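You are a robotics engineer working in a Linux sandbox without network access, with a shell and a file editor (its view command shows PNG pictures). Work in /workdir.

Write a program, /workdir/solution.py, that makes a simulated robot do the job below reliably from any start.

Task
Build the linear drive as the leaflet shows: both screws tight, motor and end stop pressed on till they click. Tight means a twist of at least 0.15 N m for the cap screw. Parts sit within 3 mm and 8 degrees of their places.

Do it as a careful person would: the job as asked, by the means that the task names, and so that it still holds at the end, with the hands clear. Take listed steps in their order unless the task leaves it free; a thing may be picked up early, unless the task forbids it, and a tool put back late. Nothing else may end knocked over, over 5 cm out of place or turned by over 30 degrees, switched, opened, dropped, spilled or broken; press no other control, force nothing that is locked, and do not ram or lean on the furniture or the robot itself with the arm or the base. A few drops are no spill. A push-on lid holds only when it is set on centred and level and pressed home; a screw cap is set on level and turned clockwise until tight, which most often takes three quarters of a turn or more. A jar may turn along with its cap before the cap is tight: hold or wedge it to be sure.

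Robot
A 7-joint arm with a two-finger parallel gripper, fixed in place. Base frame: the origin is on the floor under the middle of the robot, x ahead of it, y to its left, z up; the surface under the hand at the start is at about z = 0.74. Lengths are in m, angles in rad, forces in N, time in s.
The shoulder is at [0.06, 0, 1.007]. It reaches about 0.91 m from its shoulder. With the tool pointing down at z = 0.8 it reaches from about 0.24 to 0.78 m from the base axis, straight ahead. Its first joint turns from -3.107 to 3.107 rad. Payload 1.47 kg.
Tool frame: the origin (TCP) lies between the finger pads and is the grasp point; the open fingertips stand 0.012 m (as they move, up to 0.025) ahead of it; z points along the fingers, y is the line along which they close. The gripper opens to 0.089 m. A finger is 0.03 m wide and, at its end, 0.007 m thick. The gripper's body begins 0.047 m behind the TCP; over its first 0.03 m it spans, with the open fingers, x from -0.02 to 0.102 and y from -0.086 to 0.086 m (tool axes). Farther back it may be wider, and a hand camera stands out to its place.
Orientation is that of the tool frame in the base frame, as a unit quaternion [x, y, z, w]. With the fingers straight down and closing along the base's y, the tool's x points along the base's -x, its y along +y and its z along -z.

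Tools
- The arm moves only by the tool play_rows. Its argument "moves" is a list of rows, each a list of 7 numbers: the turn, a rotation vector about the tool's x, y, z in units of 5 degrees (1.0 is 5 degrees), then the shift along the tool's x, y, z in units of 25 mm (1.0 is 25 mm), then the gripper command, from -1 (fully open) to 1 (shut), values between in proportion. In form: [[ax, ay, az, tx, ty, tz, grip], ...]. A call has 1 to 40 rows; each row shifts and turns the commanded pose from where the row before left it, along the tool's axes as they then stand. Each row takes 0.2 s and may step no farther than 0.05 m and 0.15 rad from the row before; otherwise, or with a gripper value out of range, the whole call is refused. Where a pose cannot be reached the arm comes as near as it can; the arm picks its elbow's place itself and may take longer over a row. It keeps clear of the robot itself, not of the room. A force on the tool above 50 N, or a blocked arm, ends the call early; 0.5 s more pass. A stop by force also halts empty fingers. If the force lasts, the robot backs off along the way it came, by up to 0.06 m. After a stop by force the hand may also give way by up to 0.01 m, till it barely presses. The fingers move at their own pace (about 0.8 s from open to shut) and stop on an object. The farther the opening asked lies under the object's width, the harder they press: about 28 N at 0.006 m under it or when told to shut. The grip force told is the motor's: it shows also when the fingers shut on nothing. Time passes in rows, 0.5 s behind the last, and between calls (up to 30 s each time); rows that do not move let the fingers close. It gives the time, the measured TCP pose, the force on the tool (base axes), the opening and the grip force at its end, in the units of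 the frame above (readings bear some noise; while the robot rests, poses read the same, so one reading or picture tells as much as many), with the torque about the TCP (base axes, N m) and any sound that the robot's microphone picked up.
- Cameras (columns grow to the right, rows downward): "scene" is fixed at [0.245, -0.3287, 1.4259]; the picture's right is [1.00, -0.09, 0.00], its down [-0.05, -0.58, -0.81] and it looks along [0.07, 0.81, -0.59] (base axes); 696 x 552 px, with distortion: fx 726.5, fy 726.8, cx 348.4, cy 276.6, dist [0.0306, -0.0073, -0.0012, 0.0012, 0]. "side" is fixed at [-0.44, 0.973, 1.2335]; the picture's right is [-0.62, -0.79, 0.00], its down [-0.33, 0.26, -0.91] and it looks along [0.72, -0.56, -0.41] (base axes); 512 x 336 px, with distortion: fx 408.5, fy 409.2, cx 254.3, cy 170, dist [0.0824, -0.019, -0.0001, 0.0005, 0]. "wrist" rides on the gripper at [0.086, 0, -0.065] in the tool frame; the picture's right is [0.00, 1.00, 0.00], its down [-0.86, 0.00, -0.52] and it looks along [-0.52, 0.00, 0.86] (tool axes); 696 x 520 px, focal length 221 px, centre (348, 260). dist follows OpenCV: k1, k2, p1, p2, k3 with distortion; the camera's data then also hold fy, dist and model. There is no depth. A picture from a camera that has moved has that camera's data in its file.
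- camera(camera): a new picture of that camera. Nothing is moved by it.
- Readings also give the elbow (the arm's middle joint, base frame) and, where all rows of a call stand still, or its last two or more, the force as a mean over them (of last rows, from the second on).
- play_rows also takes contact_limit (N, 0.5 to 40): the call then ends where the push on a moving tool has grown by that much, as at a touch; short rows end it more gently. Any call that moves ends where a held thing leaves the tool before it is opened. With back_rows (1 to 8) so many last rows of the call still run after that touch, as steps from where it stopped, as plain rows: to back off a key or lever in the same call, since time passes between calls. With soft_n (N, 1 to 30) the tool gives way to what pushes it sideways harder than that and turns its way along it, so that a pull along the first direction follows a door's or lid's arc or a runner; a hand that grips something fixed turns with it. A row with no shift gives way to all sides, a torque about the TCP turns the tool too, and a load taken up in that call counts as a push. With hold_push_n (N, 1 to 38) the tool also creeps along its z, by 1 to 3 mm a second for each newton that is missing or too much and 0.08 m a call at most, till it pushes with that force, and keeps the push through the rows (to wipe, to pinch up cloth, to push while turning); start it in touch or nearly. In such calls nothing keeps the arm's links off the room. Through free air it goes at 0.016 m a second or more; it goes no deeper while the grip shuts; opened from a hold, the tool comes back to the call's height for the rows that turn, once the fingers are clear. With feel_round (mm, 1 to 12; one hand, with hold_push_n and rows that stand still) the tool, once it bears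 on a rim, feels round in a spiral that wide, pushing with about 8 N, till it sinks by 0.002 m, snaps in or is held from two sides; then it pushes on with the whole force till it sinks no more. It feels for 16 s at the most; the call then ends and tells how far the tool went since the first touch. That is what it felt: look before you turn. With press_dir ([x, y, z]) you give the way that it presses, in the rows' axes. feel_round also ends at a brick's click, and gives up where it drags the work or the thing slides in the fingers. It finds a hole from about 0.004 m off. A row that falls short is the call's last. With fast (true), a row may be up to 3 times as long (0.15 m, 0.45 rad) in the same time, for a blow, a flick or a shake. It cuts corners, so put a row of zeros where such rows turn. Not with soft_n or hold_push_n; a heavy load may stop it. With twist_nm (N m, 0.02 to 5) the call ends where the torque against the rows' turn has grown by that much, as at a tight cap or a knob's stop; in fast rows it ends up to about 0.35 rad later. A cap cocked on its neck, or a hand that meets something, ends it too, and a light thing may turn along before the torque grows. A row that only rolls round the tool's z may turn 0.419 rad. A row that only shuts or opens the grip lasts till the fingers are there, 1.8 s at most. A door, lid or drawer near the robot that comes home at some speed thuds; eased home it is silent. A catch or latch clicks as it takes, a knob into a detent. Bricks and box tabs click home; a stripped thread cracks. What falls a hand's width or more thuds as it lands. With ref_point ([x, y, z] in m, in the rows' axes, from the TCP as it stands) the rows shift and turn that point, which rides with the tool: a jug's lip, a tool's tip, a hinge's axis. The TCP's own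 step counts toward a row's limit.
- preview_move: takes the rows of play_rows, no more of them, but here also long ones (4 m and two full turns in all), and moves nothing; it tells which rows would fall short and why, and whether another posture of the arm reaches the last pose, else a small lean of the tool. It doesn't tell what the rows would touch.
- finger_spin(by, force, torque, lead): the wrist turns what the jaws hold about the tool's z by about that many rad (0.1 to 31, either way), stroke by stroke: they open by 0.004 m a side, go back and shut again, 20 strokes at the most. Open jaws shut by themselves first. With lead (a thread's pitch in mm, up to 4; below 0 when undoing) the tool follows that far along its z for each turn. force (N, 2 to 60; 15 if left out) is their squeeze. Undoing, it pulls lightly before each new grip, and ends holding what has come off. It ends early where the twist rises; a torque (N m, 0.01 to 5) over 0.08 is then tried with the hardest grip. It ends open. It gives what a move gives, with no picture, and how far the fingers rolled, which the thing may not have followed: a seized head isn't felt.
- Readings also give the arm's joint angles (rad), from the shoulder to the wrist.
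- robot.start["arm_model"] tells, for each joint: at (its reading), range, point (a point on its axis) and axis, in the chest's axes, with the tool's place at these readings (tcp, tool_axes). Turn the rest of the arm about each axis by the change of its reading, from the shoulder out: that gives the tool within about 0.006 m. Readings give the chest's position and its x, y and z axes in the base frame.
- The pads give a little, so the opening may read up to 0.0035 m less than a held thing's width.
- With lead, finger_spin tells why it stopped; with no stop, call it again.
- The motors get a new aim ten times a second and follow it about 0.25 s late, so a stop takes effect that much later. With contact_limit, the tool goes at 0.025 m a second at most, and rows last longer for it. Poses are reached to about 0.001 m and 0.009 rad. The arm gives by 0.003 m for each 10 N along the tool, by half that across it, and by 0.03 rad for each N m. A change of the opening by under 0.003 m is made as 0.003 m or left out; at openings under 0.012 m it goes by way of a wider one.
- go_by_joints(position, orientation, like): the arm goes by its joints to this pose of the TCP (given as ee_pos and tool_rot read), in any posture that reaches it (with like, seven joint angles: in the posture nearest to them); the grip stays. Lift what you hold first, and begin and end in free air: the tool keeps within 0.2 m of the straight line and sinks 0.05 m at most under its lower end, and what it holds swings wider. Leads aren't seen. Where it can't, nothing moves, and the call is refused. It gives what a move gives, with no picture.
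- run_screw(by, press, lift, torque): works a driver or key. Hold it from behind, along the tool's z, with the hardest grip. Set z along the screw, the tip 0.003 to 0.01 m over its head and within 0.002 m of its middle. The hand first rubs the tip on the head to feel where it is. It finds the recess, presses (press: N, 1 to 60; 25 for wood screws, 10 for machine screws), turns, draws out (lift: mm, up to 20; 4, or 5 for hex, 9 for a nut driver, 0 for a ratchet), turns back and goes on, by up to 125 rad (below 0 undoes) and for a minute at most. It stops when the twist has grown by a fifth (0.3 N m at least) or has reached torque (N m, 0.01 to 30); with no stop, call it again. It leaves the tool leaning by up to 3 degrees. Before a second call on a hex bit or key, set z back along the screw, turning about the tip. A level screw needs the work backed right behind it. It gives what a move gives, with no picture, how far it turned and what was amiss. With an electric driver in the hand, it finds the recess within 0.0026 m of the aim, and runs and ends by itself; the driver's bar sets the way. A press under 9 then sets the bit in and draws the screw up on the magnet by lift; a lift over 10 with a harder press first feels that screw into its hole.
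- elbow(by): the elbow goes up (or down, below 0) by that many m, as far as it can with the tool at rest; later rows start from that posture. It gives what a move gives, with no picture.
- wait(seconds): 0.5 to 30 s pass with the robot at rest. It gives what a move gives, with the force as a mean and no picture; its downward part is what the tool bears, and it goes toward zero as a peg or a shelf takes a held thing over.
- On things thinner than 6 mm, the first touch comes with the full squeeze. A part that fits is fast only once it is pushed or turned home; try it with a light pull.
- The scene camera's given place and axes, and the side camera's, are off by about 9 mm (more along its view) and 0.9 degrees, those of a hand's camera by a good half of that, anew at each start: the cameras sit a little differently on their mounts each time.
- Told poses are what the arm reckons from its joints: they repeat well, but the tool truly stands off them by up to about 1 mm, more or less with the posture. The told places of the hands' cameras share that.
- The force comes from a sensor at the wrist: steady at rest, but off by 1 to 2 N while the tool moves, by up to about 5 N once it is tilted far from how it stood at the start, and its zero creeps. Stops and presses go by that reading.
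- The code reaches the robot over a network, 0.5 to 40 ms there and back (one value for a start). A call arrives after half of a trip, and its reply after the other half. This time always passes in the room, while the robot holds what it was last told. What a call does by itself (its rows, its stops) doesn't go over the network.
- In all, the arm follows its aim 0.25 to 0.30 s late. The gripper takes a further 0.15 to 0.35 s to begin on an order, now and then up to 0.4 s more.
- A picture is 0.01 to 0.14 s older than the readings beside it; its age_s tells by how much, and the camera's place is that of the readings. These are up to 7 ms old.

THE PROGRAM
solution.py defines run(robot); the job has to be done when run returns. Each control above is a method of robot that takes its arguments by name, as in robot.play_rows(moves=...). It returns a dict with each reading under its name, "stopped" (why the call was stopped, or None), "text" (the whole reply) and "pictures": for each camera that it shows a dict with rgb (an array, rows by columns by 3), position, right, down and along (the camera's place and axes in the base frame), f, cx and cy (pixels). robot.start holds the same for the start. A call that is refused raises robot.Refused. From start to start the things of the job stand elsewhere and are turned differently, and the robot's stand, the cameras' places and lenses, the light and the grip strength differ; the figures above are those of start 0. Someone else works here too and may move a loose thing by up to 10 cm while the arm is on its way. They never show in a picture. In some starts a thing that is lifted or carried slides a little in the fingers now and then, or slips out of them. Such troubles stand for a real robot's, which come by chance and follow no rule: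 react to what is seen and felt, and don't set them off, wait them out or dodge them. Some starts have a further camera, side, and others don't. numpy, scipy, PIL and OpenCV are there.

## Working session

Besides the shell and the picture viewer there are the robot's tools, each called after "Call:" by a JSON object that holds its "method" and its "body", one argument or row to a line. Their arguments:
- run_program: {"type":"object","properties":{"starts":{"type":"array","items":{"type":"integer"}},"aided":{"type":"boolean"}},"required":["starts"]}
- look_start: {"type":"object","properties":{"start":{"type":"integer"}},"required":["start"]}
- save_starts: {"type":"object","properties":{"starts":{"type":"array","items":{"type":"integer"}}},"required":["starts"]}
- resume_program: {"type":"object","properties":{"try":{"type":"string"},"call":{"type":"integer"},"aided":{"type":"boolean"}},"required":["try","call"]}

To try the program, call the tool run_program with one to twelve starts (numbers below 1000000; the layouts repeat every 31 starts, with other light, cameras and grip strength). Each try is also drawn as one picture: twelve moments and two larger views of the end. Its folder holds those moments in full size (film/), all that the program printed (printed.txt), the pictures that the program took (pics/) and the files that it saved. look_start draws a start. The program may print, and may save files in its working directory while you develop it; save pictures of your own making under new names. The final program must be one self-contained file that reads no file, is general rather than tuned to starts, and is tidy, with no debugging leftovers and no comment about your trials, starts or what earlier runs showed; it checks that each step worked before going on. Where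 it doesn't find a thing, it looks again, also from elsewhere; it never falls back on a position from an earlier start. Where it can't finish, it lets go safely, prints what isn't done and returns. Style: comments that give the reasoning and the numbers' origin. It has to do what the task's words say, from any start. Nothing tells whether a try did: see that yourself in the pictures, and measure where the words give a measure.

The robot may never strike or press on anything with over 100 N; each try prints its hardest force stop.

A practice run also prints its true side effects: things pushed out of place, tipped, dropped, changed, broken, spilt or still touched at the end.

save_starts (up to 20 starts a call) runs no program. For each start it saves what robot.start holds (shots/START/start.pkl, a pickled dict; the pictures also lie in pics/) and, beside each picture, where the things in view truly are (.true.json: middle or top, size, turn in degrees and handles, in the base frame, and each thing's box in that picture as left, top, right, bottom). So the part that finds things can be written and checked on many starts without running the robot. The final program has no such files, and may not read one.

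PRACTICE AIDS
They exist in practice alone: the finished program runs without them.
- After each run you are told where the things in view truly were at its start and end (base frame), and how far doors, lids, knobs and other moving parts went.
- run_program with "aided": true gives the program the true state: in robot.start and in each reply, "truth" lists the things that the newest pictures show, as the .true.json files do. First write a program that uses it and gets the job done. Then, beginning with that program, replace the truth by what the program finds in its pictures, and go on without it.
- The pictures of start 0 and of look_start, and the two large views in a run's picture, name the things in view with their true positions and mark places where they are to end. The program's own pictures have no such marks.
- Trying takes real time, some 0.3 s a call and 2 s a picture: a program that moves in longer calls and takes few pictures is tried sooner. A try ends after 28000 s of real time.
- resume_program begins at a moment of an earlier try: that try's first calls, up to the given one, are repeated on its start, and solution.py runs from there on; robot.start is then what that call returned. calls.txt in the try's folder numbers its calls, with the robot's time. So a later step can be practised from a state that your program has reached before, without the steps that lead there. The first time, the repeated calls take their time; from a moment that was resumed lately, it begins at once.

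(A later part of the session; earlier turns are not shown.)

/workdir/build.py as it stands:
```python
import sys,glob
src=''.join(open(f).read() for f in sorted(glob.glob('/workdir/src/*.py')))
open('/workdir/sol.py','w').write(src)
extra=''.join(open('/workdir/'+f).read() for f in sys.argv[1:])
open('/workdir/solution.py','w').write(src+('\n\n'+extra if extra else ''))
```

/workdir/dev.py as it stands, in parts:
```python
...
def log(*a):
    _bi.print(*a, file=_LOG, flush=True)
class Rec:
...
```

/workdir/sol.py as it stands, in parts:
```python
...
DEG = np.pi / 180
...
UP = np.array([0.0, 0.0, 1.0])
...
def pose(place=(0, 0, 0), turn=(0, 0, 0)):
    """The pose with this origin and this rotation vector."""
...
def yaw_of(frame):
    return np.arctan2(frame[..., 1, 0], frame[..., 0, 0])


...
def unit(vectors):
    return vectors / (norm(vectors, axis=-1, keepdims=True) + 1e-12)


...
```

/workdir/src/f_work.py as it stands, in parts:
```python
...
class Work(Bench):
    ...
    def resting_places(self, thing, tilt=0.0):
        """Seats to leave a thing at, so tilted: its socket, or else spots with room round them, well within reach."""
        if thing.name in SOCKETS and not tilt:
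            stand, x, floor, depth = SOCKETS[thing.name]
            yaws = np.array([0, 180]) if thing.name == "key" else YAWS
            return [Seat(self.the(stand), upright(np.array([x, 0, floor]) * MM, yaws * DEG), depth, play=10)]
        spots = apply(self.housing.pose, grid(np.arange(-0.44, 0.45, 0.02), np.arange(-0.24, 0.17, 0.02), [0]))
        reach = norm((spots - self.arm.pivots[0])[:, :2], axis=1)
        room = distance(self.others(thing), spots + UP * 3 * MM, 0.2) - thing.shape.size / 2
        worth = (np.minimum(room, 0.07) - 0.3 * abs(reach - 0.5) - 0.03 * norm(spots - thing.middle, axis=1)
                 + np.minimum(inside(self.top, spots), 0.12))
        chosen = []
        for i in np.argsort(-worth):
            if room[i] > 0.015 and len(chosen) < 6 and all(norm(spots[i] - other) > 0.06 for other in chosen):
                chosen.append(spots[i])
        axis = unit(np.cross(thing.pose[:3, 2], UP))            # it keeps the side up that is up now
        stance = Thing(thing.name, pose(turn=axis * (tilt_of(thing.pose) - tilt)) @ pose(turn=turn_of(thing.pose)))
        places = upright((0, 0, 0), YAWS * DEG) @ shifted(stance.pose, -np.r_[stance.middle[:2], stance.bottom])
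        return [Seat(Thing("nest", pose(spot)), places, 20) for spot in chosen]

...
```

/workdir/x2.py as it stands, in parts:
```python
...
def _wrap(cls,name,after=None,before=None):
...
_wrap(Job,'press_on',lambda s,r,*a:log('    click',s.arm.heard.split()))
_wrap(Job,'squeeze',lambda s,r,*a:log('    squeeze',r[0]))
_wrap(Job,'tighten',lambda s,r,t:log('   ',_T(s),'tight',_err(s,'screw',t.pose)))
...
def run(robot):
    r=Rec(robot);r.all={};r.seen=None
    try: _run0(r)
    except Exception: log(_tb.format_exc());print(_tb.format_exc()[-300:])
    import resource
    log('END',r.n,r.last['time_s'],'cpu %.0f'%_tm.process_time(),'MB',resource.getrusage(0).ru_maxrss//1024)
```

```bash
cd /workdir; python - <<'E'
def sub(p,a,b,n=1):
    s=open(p).read();assert s.count(a)==n,(p,a,s.count(a));open(p,'w').write(s.replace(a,b))
sub('src/f_work.py',"axis = unit(np.cross(thing.pose[:3, 2], UP))            # it keeps the side up that is up now","axis = unit(np.cross(thing.pose[:3, 2], UP) + 1e-3 * thing.pose[:3, 1])     # its high side stays high")
E
python build.py;export OMP_NUM_THREADS=1; timeout 570 python mock.py "[1,2,4,5,6,9,10,12,14,15,16,17]" > a.txt 2>&1 & timeout 570 python mock.py "[18,19,20,21,23,24,25,26,27,28,30,8]" > b.txt 2>&1; wait; cat a.txt b.txt
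```

```text
1 | 35s 1
2 | 34s 
4 >half:0.6 | 33s 
5 >scre:2.9 | 49s 1
6 | 39s 
9 cove:3.9 [there is no free way for the hand.] | 34s 
10 >cove:0.8 >half:0.4 | 52s 6
12 >cove:0.9 | 32s 
14 pini:2.3 >cove:1.2 >half:0.4 >half:0.7 | 76s 
15 | 31s 3
16 pini:2.0 | 30s 
18 >cove:0.9 | 45s 
19 >cove:1.2 | 37s 
20 >blac:1.9 >cove:1.1 >half:0.6 | 52s 
21 >half:0.5 | 32s 5
23 | 37s 
24 >cove:0.8 >half:0.8 | 45s 4
25 cove:6.0 | 33s 1
26 >cove:0.8 | 31s 
27 | 30s 
28 pini:2.4 >cove:0.8 | 50s 
30 >cove:0.8 >half:0.4 | 71s 
8 >half:1.2 | 33s 
```

```bash
cd /workdir; python - <<'E'
s=open('x2.py').read()
s=s.replace("_wrap(Job,'squeeze'","""_seam0=seam
def seam(*a):
    r=_seam0(*a);log('    seam %.1f'%(r/DEG),[t['yaw'] for t in _R[0].seen or [] if 'half' in t['name']],'housing %.0f'%(yaw_of(a[1])/DEG));return r
_R=[0]
_wrap(Job,'squeeze'""").replace("r=Rec(robot);","r=_R[0]=Rec(robot);")
open('x2.py','w').write(s)
E
sed -i "s/'DROP',/'DROP','seam',/" lg.py; python build.py dev.py x2.py
```

```text
(no output)
```

Call:
{"method": "run_program", "body": {
  "starts": [65,68,69,70,73,75,84,91],
  "aided": true
}}

```text
start 65: the program ran to its end; ended at 2782 s after 1751 calls; force stops 0; side effects: none; picture: runs/028_start65/film.png
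truly, at the start (base frame, m): small black ball bearing middle [0.425, 0.203, 0.745], turned -124.0 degrees; white gear wheel middle [0.121, 0.593, 0.751], turned 140.0 degrees; brass pinion middle [0.239, 0.476, 0.752], turned 145.0 degrees; short threaded spindle middle [0.566, 0.339, 0.835], turned -45.0 degrees; blue housing cover middle [0.331, 0.612, 0.748], turned 142.0 degrees; large orange ball bearing middle [0.171, 0.434, 0.746], turned 8.0 degrees; red buffer ring middle [0.126, 0.377, 0.745], turned 35.0 degrees; bronze half nut middle [0.318, 0.287, 0.753], turned -129.0 degrees; bronze half nut middle [0.289, 0.387, 0.753], turned 108.0 degrees; green nut carriage middle [0.242, 0.335, 0.757], turned -127.0 degrees; cap screw middle [0.329, 0.164, 0.75], turned 169.0 degrees; cap screw middle [0.452, 0.051, 0.75], turned -74.0 degrees; yellow end stop middle [0.416, 0.291, 0.749], turned 150.0 degrees; black motor middle [0.449, 0.131, 0.778], turned -40.0 degrees; gear housing middle [0.41, 0.41, 0.77], turned -45.0 degrees
truly, at the end (base frame, m): small black ball bearing middle [0.396, 0.424, 0.756], turned -124.0 degrees; white gear wheel middle [0.396, 0.424, 0.773], turned 81.0 degrees; brass pinion middle [0.434, 0.387, 0.774], turned 125.0 degrees; short threaded spindle middle [0.397, 0.425, 0.842], turned -38.0 degrees; blue housing cover middle [0.41, 0.41, 0.795], turned -45.0 degrees; large orange ball bearing middle [0.396, 0.425, 0.802], turned 8.0 degrees; red buffer ring middle [0.397, 0.425, 0.813], turned 48.0 degrees; bronze half nut middle [0.402, 0.43, 0.831], turned 44.0 degrees; bronze half nut middle [0.391, 0.42, 0.831], turned -137.0 degrees; green nut carriage middle [0.397, 0.425, 0.835], turned -42.0 degrees; cap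 screw middle [0.344, 0.425, 0.789], turned -120.0 degrees; cap screw middle [0.478, 0.396, 0.789], turned -48.0 degrees; yellow end stop middle [0.398, 0.426, 0.929], turned 169.0 degrees; black motor middle [0.434, 0.387, 0.815], turned -37.0 degrees; gear housing middle [0.41, 0.41, 0.77], turned -45.0 degrees; tee handled hex key middle [0.566, 0.204, 0.798], turned 135.0 degrees
Trying again: the hand met something.
Trying again: the key won't go home.
Trying again: the key won't go home.
Trying again: the key won't go home.
Trying again: the key won't go home.
Trying again: the key won't go home.
Trying again: the key won't go home.
Trying again: a part has slipped out of the fingers.
Trying again: a part has slipped out of the fingers.
Trying again: a part has slipped out of the fingers.
The linear drive is built.

start 68: the program ran to its end; ended at 1182 s after 539 calls; force stops 0; side effects: none; picture: runs/028_start68/film.png
truly, at the start (base frame, m): small black ball bearing middle [0.66, 0.055, 0.745], turned 94.0 degrees; white gear wheel middle [0.368, 0.334, 0.751], turned -16.0 degrees; brass pinion middle [0.371, 0.125, 0.752], turned -115.0 degrees; short threaded spindle middle [0.59, -0.16, 0.835], turned -90.0 degrees; blue housing cover middle [0.636, 0.249, 0.748], turned 174.0 degrees; large orange ball bearing middle [0.29, 0.152, 0.746], turned -169.0 degrees; red buffer ring middle [0.653, -0.028, 0.745], turned 14.0 degrees; bronze half nut middle [0.489, 0.172, 0.753], turned 177.0 degrees; bronze half nut middle [0.389, -0.086, 0.753], turned -14.0 degrees; green nut carriage middle [0.33, -0.201, 0.757], turned 126.0 degrees; cap screw middle [0.68, -0.33, 0.75], turned -89.0 degrees; cap screw middle [0.537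, -0.157, 0.75], turned 8.0 degrees; yellow end stop middle [0.666, -0.153, 0.749], turned -32.0 degrees; black motor middle [0.664, 0.122, 0.778], turned -178.0 degrees; tee handled hex key middle [0.495, -0.255, 0.798], turned -90.0 degrees; gear housing middle [0.53, 0.0, 0.77], turned -90.0 degrees
truly, at the end (base frame, m): small black ball bearing middle [0.53, 0.02, 0.756], turned 125.0 degrees; white gear wheel middle [0.53, 0.02, 0.773], turned -29.0 degrees; brass pinion middle [0.53, -0.033, 0.774], turned -124.0 degrees; short threaded spindle middle [0.53, 0.021, 0.842], turned -89.0 degrees; blue housing cover middle [0.53, 0.0, 0.795], turned -90.0 degrees; large orange ball bearing middle [0.29, 0.152, 0.746], turned -169.0 degrees; red buffer ring middle [0.653, -0.028, 0.745], turned 14.0 degrees; bronze half nut middle [0.489, 0.172, 0.753], turned 177.0 degrees; bronze half nut middle [0.389, -0.086, 0.753], turned -14.0 degrees; green nut carriage middle [0.33, -0.201, 0.757], turned 126.0 degrees; cap screw middle [0.493, 0.057, 0.797], turned -76.0 degrees; cap screw middle [0.567, -0.058, 0.794], turned 101.0 degrees; yellow end stop middle [0.666, -0.153, 0.749], turned -32.0 degrees; black motor middle [0.664, 0.122, 0.778], turned -178.0 degrees; tee handled hex key middle [0.411, -0.22, 0.749], turned -14.0 degrees; gear housing middle [0.53, 0.0, 0.77], turned -90.0 degrees
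Stopped: a screw is not tight. Not done: the screws, the orange bearing, the ring, the half nuts, the carriage, the motor, the end stop.

start 69: the program ran to its end; ended at 2670 s after 989 calls; force stops 0; side effects: none; picture: runs/028_start69/film.png
truly, at the start (base frame, m): small black ball bearing middle [0.317, 0.638, 0.745], turned -17.0 degrees; white gear wheel middle [-0.034, 0.713, 0.751], turned -97.0 degrees; brass pinion middle [0.285, 0.348, 0.752], turned 150.0 degrees; short threaded spindle middle [0.46, 0.445, 0.835], turned -45.0 degrees; blue housing cover middle [0.161, 0.746, 0.748], turned -39.0 degrees; large orange ball bearing middle [0.123, 0.461, 0.746], turned 112.0 degrees; red buffer ring middle [0.171, 0.56, 0.745], turned -43.0 degrees; bronze half nut middle [0.257, 0.403, 0.753], turned 1.0 degrees; bronze half nut middle [0.047, 0.463, 0.753], turned 136.0 degrees; green nut carriage middle [0.301, 0.268, 0.757], turned 118.0 degrees; cap screw middle [0.212, 0.378, 0.75], turned -176.0 degrees; cap screw middle [0.409, 0.467, 0.745], turned 170.0 degrees; yellow end stop middle [0.405, 0.196, 0.749], turned -76.0 degrees; black motor middle [0.57, 0.495, 0.778], turned -78.0 degrees; tee handled hex key middle [0.46, 0.311, 0.798], turned -45.0 degrees; gear housing middle [0.304, 0.516, 0.77], turned -45.0 degrees
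truly, at the end (base frame, m): white gear wheel middle [0.29, 0.531, 0.773], turned -103.0 degrees; brass pinion middle [0.327, 0.493, 0.774], turned -172.0 degrees; short threaded spindle middle [0.291, 0.531, 0.842], turned -42.0 degrees; blue housing cover middle [0.304, 0.517, 0.795], turned -45.0 degrees; large orange ball bearing middle [0.29, 0.531, 0.802], turned 127.0 degrees; red buffer ring middle [0.29, 0.531, 0.813], turned -43.0 degrees; bronze half nut middle [0.295, 0.537, 0.831], turned 50.0 degrees; bronze half nut middle [0.285, 0.525, 0.831], turned -131.0 degrees; green nut carriage middle [0.29, 0.531, 0.835], turned 132.0 degrees; cap screw middle [0.371, 0.502, 0.789], turned -152.0 degrees; cap screw middle [0.238, 0.531, 0.789], turned -44.0 degrees; yellow end stop middle [0.292, 0.532, 0.929], turned -25.0 degrees; black motor middle [0.327, 0.494, 0.815], turned -33.0 degrees; gear housing middle [0.304, 0.517, 0.77], turned -45.0 degrees; leaflet middle [0.459, 0.757, 0.873], turned -53.0 degrees; tee handled hex key middle [0.461, 0.31, 0.798], turned -45.0 degrees
The linear drive is built.

start 70: the program ran to its end; ended at 1083 s after 570 calls; force stops 0; side effects: none; picture: runs/028_start70/film.png
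truly, at the start (base frame, m): small black ball bearing middle [0.157, 0.512, 0.745], turned -108.0 degrees; white gear wheel middle [0.067, 0.581, 0.751], turned 103.0 degrees; brass pinion middle [0.363, 0.289, 0.752], turned -47.0 degrees; short threaded spindle middle [0.53, 0.375, 0.835], turned -45.0 degrees; blue housing cover middle [0.275, 0.637, 0.748], turned 107.0 degrees; large orange ball bearing middle [0.129, 0.43, 0.746], turned 76.0 degrees; red buffer ring middle [0.4, 0.169, 0.745], turned 9.0 degrees; bronze half nut middle [0.271, 0.389, 0.753], turned -22.0 degrees; bronze half nut middle [0.488, 0.318, 0.753], turned -97.0 degrees; green nut carriage middle [0.268, 0.312, 0.757], turned 55.0 degrees; cap screw middle [0.453, 0.12, 0.75], turned -44.0 degrees; cap screw middle [0.677, 0.178, 0.75], turned 137.0 degrees; yellow end stop middle [0.474, 0.038, 0.749], turned 154.0 degrees; black motor middle [0.443, 0.361, 0.778], turned 107.0 degrees; gear housing middle [0.375, 0.445, 0.77], turned -45.0 degrees
truly, at the end (base frame, m): small black ball bearing middle [0.36, 0.46, 0.756], turned -138.0 degrees; white gear wheel middle [0.36, 0.46, 0.773], turned 102.0 degrees; brass pinion middle [0.398, 0.423, 0.774], turned -20.0 degrees; short threaded spindle middle [0.361, 0.459, 0.842], turned -20.0 degrees; blue housing cover middle [0.375, 0.446, 0.795], turned -45.0 degrees; large orange ball bearing middle [0.129, 0.43, 0.746], turned 76.0 degrees; red buffer ring middle [0.399, 0.164, 0.745], turned 7.0 degrees; bronze half nut middle [0.271, 0.389, 0.753], turned -22.0 degrees; bronze half nut middle [0.488, 0.318, 0.753], turned -97.0 degrees; green nut carriage middle [0.268, 0.312, 0.757], turned 55.0 degrees; cap screw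 middle [0.308, 0.46, 0.797], turned -148.0 degrees; cap screw middle [0.442, 0.431, 0.794], turned 122.0 degrees; yellow end stop middle [0.474, 0.038, 0.749], turned 154.0 degrees; black motor middle [0.442, 0.36, 0.778], turned 103.0 degrees; tee handled hex key middle [0.618, 0.066, 0.749], turned -46.0 degrees
Trying again: the fingers did not close on the screw.
Trying again: the fingers met something on their way to the screw.
Trying again: a part has slipped out of the fingers.
Trying again: the fingers did not close on the key.
^^
    return umr_minimum(a, axis, None, out, keepdims, initial, where)
ValueError: zero-size array to reduction operation minimum which has no identity

start 73: the program ran to its end; ended at 2154 s after 869 calls; force stops 0; side effects: none; picture: runs/028_start73/film.png
truly, at the start (base frame, m): small black ball bearing middle [0.287, 0.407, 0.745], turned -151.0 degrees; white gear wheel middle [0.187, 0.503, 0.751], turned 51.0 degrees; brass pinion middle [0.378, 0.399, 0.752], turned -90.0 degrees; short threaded spindle middle [0.601, 0.445, 0.835], turned -45.0 degrees; blue housing cover middle [0.239, 0.616, 0.748], turned 144.0 degrees; large orange ball bearing middle [0.078, 0.617, 0.746], turned -179.0 degrees; red buffer ring middle [0.497, 0.196, 0.745], turned -125.0 degrees; bronze half nut middle [0.44, 0.379, 0.753], turned -30.0 degrees; bronze half nut middle [0.532, 0.264, 0.753], turned -133.0 degrees; green nut carriage middle [0.419, 0.252, 0.757], turned 29.0 degrees; cap screw middle [0.598, 0.544, 0.75], turned -73.0 degrees; cap screw middle [0.67, 0.329, 0.746], turned -14.0 degrees; yellow end stop middle [0.65, 0.587, 0.749], turned 94.0 degrees; black motor middle [0.572,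 0.143, 0.778], turned 7.0 degrees; tee handled hex key middle [0.601, 0.311, 0.798], turned -45.0 degrees; gear housing middle [0.445, 0.516, 0.77], turned -45.0 degrees
truly, at the end (base frame, m): small black ball bearing middle [0.431, 0.531, 0.756], turned -117.0 degrees; white gear wheel middle [0.431, 0.531, 0.773], turned 68.0 degrees; brass pinion middle [0.468, 0.493, 0.774], turned -108.0 degrees; short threaded spindle middle [0.432, 0.53, 0.842], turned -52.0 degrees; blue housing cover middle [0.445, 0.516, 0.795], turned -45.0 degrees; large orange ball bearing middle [0.078, 0.617, 0.746], turned -179.0 degrees; red buffer ring middle [0.497, 0.196, 0.745], turned -125.0 degrees; bronze half nut middle [0.44, 0.379, 0.753], turned -30.0 degrees; bronze half nut middle [0.532, 0.264, 0.753], turned -133.0 degrees; green nut carriage middle [0.419, 0.252, 0.757], turned 29.0 degrees; cap screw middle [0.512, 0.501, 0.789], turned -15.0 degrees; cap screw middle [0.379, 0.531, 0.797], turned 28.0 degrees; yellow end stop middle [0.65, 0.587, 0.749], turned 94.0 degrees; black motor middle [0.572, 0.143, 0.778], turned 7.0 degrees; tee handled hex key middle [0.602, 0.31, 0.798], turned 135.0 degrees; gear housing middle [0.445, 0.516, 0.77], turned -45.0 degrees
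Trying again: the fingers did not close on the black bearing.
Stopped: a screw is not tight. Not done: the screws, the orange bearing, the ring, the half nuts, the carriage, the motor, the end stop.

start 75: the program ran to its end; ended at 2683 s after 1482 calls; force stops 0; side effects: none; picture: runs/028_start75/film.png
truly, at the start (base frame, m): small black ball bearing middle [0.256, 0.337, 0.745], turned 15.0 degrees; white gear wheel middle [0.11, 0.597, 0.751], turned 133.0 degrees; brass pinion middle [0.036, 0.548, 0.752], turned -22.0 degrees; short threaded spindle middle [0.495, 0.481, 0.835], turned -45.0 degrees; blue housing cover middle [0.149, 0.74, 0.748], turned -63.0 degrees; large orange ball bearing middle [0.177, 0.457, 0.746], turned 138.0 degrees; red buffer ring middle [0.281, 0.44, 0.745], turned -88.0 degrees; bronze half nut middle [0.148, 0.499, 0.753], turned 149.0 degrees; bronze half nut middle [0.438, 0.668, 0.753], turned 50.0 degrees; green nut carriage middle [0.599, 0.362, 0.757], turned 32.0 degrees; cap screw middle [0.206, 0.358, 0.75], turned 2.0 degrees; cap screw middle [0.311, 0.388, 0.75], turned 50.0 degrees; yellow end stop middle [0.355, 0.395, 0.749], turned 51.0 degrees; black motor middle [0.449, 0.602, 0.778], turned 28.0 degrees; tee handled hex key middle [0.495, 0.346, 0.798], turned -45.0 degrees; gear housing middle [0.339, 0.552, 0.77], turned -45.0 degrees
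truly, at the end (base frame, m): small black ball bearing middle [0.326, 0.566, 0.756], turned 67.0 degrees; white gear wheel middle [0.324, 0.565, 0.773], turned 82.0 degrees; brass pinion middle [0.363, 0.528, 0.774], turned 5.0 degrees; short threaded spindle middle [0.22, 0.443, 0.749], turned -65.0 degrees; blue housing cover middle [0.34, 0.552, 0.795], turned -45.0 degrees; large orange ball bearing middle [0.325, 0.566, 0.802], turned -21.0 degrees; red buffer ring middle [0.329, 0.567, 0.813], turned -61.0 degrees; bronze half nut middle [0.336, 0.569, 0.831], turned 46.0 degrees; bronze half nut middle [0.326, 0.558, 0.831], turned -134.0 degrees; green nut carriage middle [0.331, 0.563, 0.835], turned -46.0 degrees; cap screw middle [0.273, 0.566, 0.797], turned 32.0 degrees; cap screw middle [0.407, 0.537, 0.789], turned 18.0 degrees; yellow end stop middle [0.315, 0.604, 0.801], turned -100.0 degrees; black motor middle [0.363, 0.529, 0.815], turned 29.0 degrees; gear housing middle [0.34, 0.552, 0.77], turned -45.0 degrees; leaflet middle [0.486, 0.815, 0.873], turned -45.0 degrees
Trying again: the fingers did not close on the pinion.
Trying again: the orange bearing won't go home.
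Trying again: a part has slipped out of the fingers.
Trying again: the fingers met something on their way to the ring.
Trying again: the motor has not clicked.
Trying again: there is no free way for the hand.
Trying again: there is no free way for the hand.
Trying again: there is no free way for the hand.
Trying again: there is no free way for the hand.
Trying again: there is no free way for the hand.
Trying again: there is no free way for the hand.
Trying again: there is no free way for the hand.
Trying again: there is no free way for the hand.
Trying again: there is no free way for the hand.
Stopped: there is no free way for the hand. Not done: the end stop.

start 84: the program ran to its end; ended at 1497 s after 621 calls; force stops 0; side effects: none; picture: runs/028_start84/film.png
truly, at the start (base frame, m): small black ball bearing middle [0.495, 0.134, 0.745], turned -89.0 degrees; white gear wheel middle [0.418, 0.525, 0.751], turned 111.0 degrees; brass pinion middle [0.647, 0.189, 0.752], turned 0.0 degrees; short threaded spindle middle [0.59, 0.14, 0.835], turned -90.0 degrees; blue housing cover middle [0.597, 0.624, 0.748], turned 173.0 degrees; large orange ball bearing middle [0.36, 0.376, 0.746], turned -73.0 degrees; red buffer ring middle [0.398, 0.161, 0.745], turned 127.0 degrees; bronze half nut middle [0.649, 0.38, 0.753], turned -94.0 degrees; bronze half nut middle [0.305, 0.456, 0.753], turned -112.0 degrees; green nut carriage middle [0.473, -0.098, 0.757], turned -173.0 degrees; cap screw middle [0.562, -0.02, 0.75], turned -19.0 degrees; cap screw middle [0.421, -0.002, 0.757], turned 88.0 degrees; yellow end stop middle [0.742, 0.133, 0.749], turned -6.0 degrees; black motor middle [0.731, 0.195, 0.778], turned 146.0 degrees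; tee handled hex key middle [0.495, 0.045, 0.798], turned -90.0 degrees; gear housing middle [0.53, 0.3, 0.77], turned -90.0 degrees
truly, at the end (base frame, m): small black ball bearing middle [0.53, 0.321, 0.756], turned -58.0 degrees; white gear wheel middle [0.53, 0.321, 0.773], turned 73.0 degrees; brass pinion middle [0.531, 0.268, 0.774], turned 8.0 degrees; short threaded spindle middle [0.53, 0.321, 0.841], turned -44.0 degrees; blue housing cover middle [0.531, 0.301, 0.795], turned -90.0 degrees; large orange ball bearing middle [0.36, 0.376, 0.746], turned -73.0 degrees; red buffer ring middle [0.398, 0.161, 0.745], turned 127.0 degrees; bronze half nut middle [0.649, 0.38, 0.753], turned -94.0 degrees; bronze half nut middle [0.305, 0.456, 0.753], turned -112.0 degrees; green nut carriage middle [0.473, -0.098, 0.757], turned -173.0 degrees; cap screw middle [0.567, 0.242, 0.794], turned 118.0 degrees; cap screw middle [0.493, 0.357, 0.797], turned -134.0 degrees; yellow end stop middle [0.742, 0.133, 0.749], turned -6.0 degrees; black motor middle [0.731, 0.195, 0.778], turned 146.0 degrees; tee handled hex key middle [0.553, -0.011, 0.749], turned -146.0 degrees; gear housing middle [0.53, 0.3, 0.77], turned -90.0 degrees
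Stopped: a screw is not tight. Not done: the screws, the orange bearing, the ring, the half nuts, the carriage, the motor, the end stop.

start 91: the program ran to its end; ended at 948 s after 472 calls; force stops 0; side effects: none; picture: runs/028_start91/film.png
truly, at the start (base frame, m): small black ball bearing middle [0.685, 0.238, 0.745], turned -39.0 degrees; white gear wheel middle [0.448, 0.354, 0.751], turned -41.0 degrees; brass pinion middle [0.352, 0.083, 0.752], turned -31.0 degrees; short threaded spindle middle [0.59, -0.01, 0.835], turned -90.0 degrees; blue housing cover middle [0.642, 0.484, 0.748], turned 82.0 degrees; large orange ball bearing middle [0.412, 0.482, 0.746], turned -143.0 degrees; red buffer ring middle [0.593, 0.313, 0.745], turned 35.0 degrees; bronze half nut middle [0.542, 0.007, 0.753], turned 43.0 degrees; bronze half nut middle [0.755, 0.036, 0.753], turned 12.0 degrees; green nut carriage middle [0.659, 0.048, 0.757], turned 65.0 degrees; cap screw middle [0.742, -0.138, 0.75], turned 135.0 degrees; cap screw middle [0.379, -0.165, 0.75], turned -123.0 degrees; yellow end stop middle [0.714, 0.118, 0.749], turned 109.0 degrees; black motor middle [0.455, 0.042, 0.778], turned -81.0 degrees; gear housing middle [0.53, 0.15, 0.77], turned -90.0 degrees; tee handled hex key middle [0.495, -0.105, 0.798], turned -90.0 degrees
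truly, at the end (base frame, m): small black ball bearing middle [0.53, 0.17, 0.756], turned 6.0 degrees; white gear wheel middle [0.53, 0.171, 0.773], turned -85.0 degrees; brass pinion middle [0.53, 0.118, 0.774], turned -14.0 degrees; short threaded spindle middle [0.531, 0.17, 0.842], turned -85.0 degrees; blue housing cover middle [0.642, 0.484, 0.748], turned 82.0 degrees; large orange ball bearing middle [0.412, 0.482, 0.746], turned -143.0 degrees; red buffer ring middle [0.593, 0.313, 0.745], turned 35.0 degrees; bronze half nut middle [0.542, 0.007, 0.753], turned 43.0 degrees; bronze half nut middle [0.755, 0.036, 0.753], turned 12.0 degrees; green nut carriage middle [0.659, 0.048, 0.757], turned 65.0 degrees; cap screw middle [0.742, -0.138, 0.75], turned 135.0 degrees; cap screw middle [0.379, -0.165, 0.75], turned -123.0 degrees; yellow end stop middle [0.714, 0.118, 0.749], turned 109.0 degrees; black motor middle [0.455, 0.042, 0.778], turned -81.0 degrees; leaflet middle [0.856, 0.283, 0.873], turned -92.0 degrees; gear housing middle [0.53, 0.15, 0.77], turned -90.0 degrees
Trying again: the hand has no room for the cover.
Trying again: the hand has no room for the cover.
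Trying again: the hand has no room for the cover.
Trying again: the hand has no room for the cover.
Trying again: the hand has no room for the cover.
Trying again: the hand has no room for the cover.
Trying again: the hand has no room for the cover.
Trying again: the hand has no room for the cover.
Trying again: the hand has no room for the cover.
Trying again: the hand has no room for the cover.
Trying again: the hand has no room for the cover.
Trying again: the hand has no room for the cover.
Stopped: the hand has no room for the cover. Not done: the cover, the screws, the orange bearing, the ring, the half nuts, the carriage, the motor, the end stop.
```

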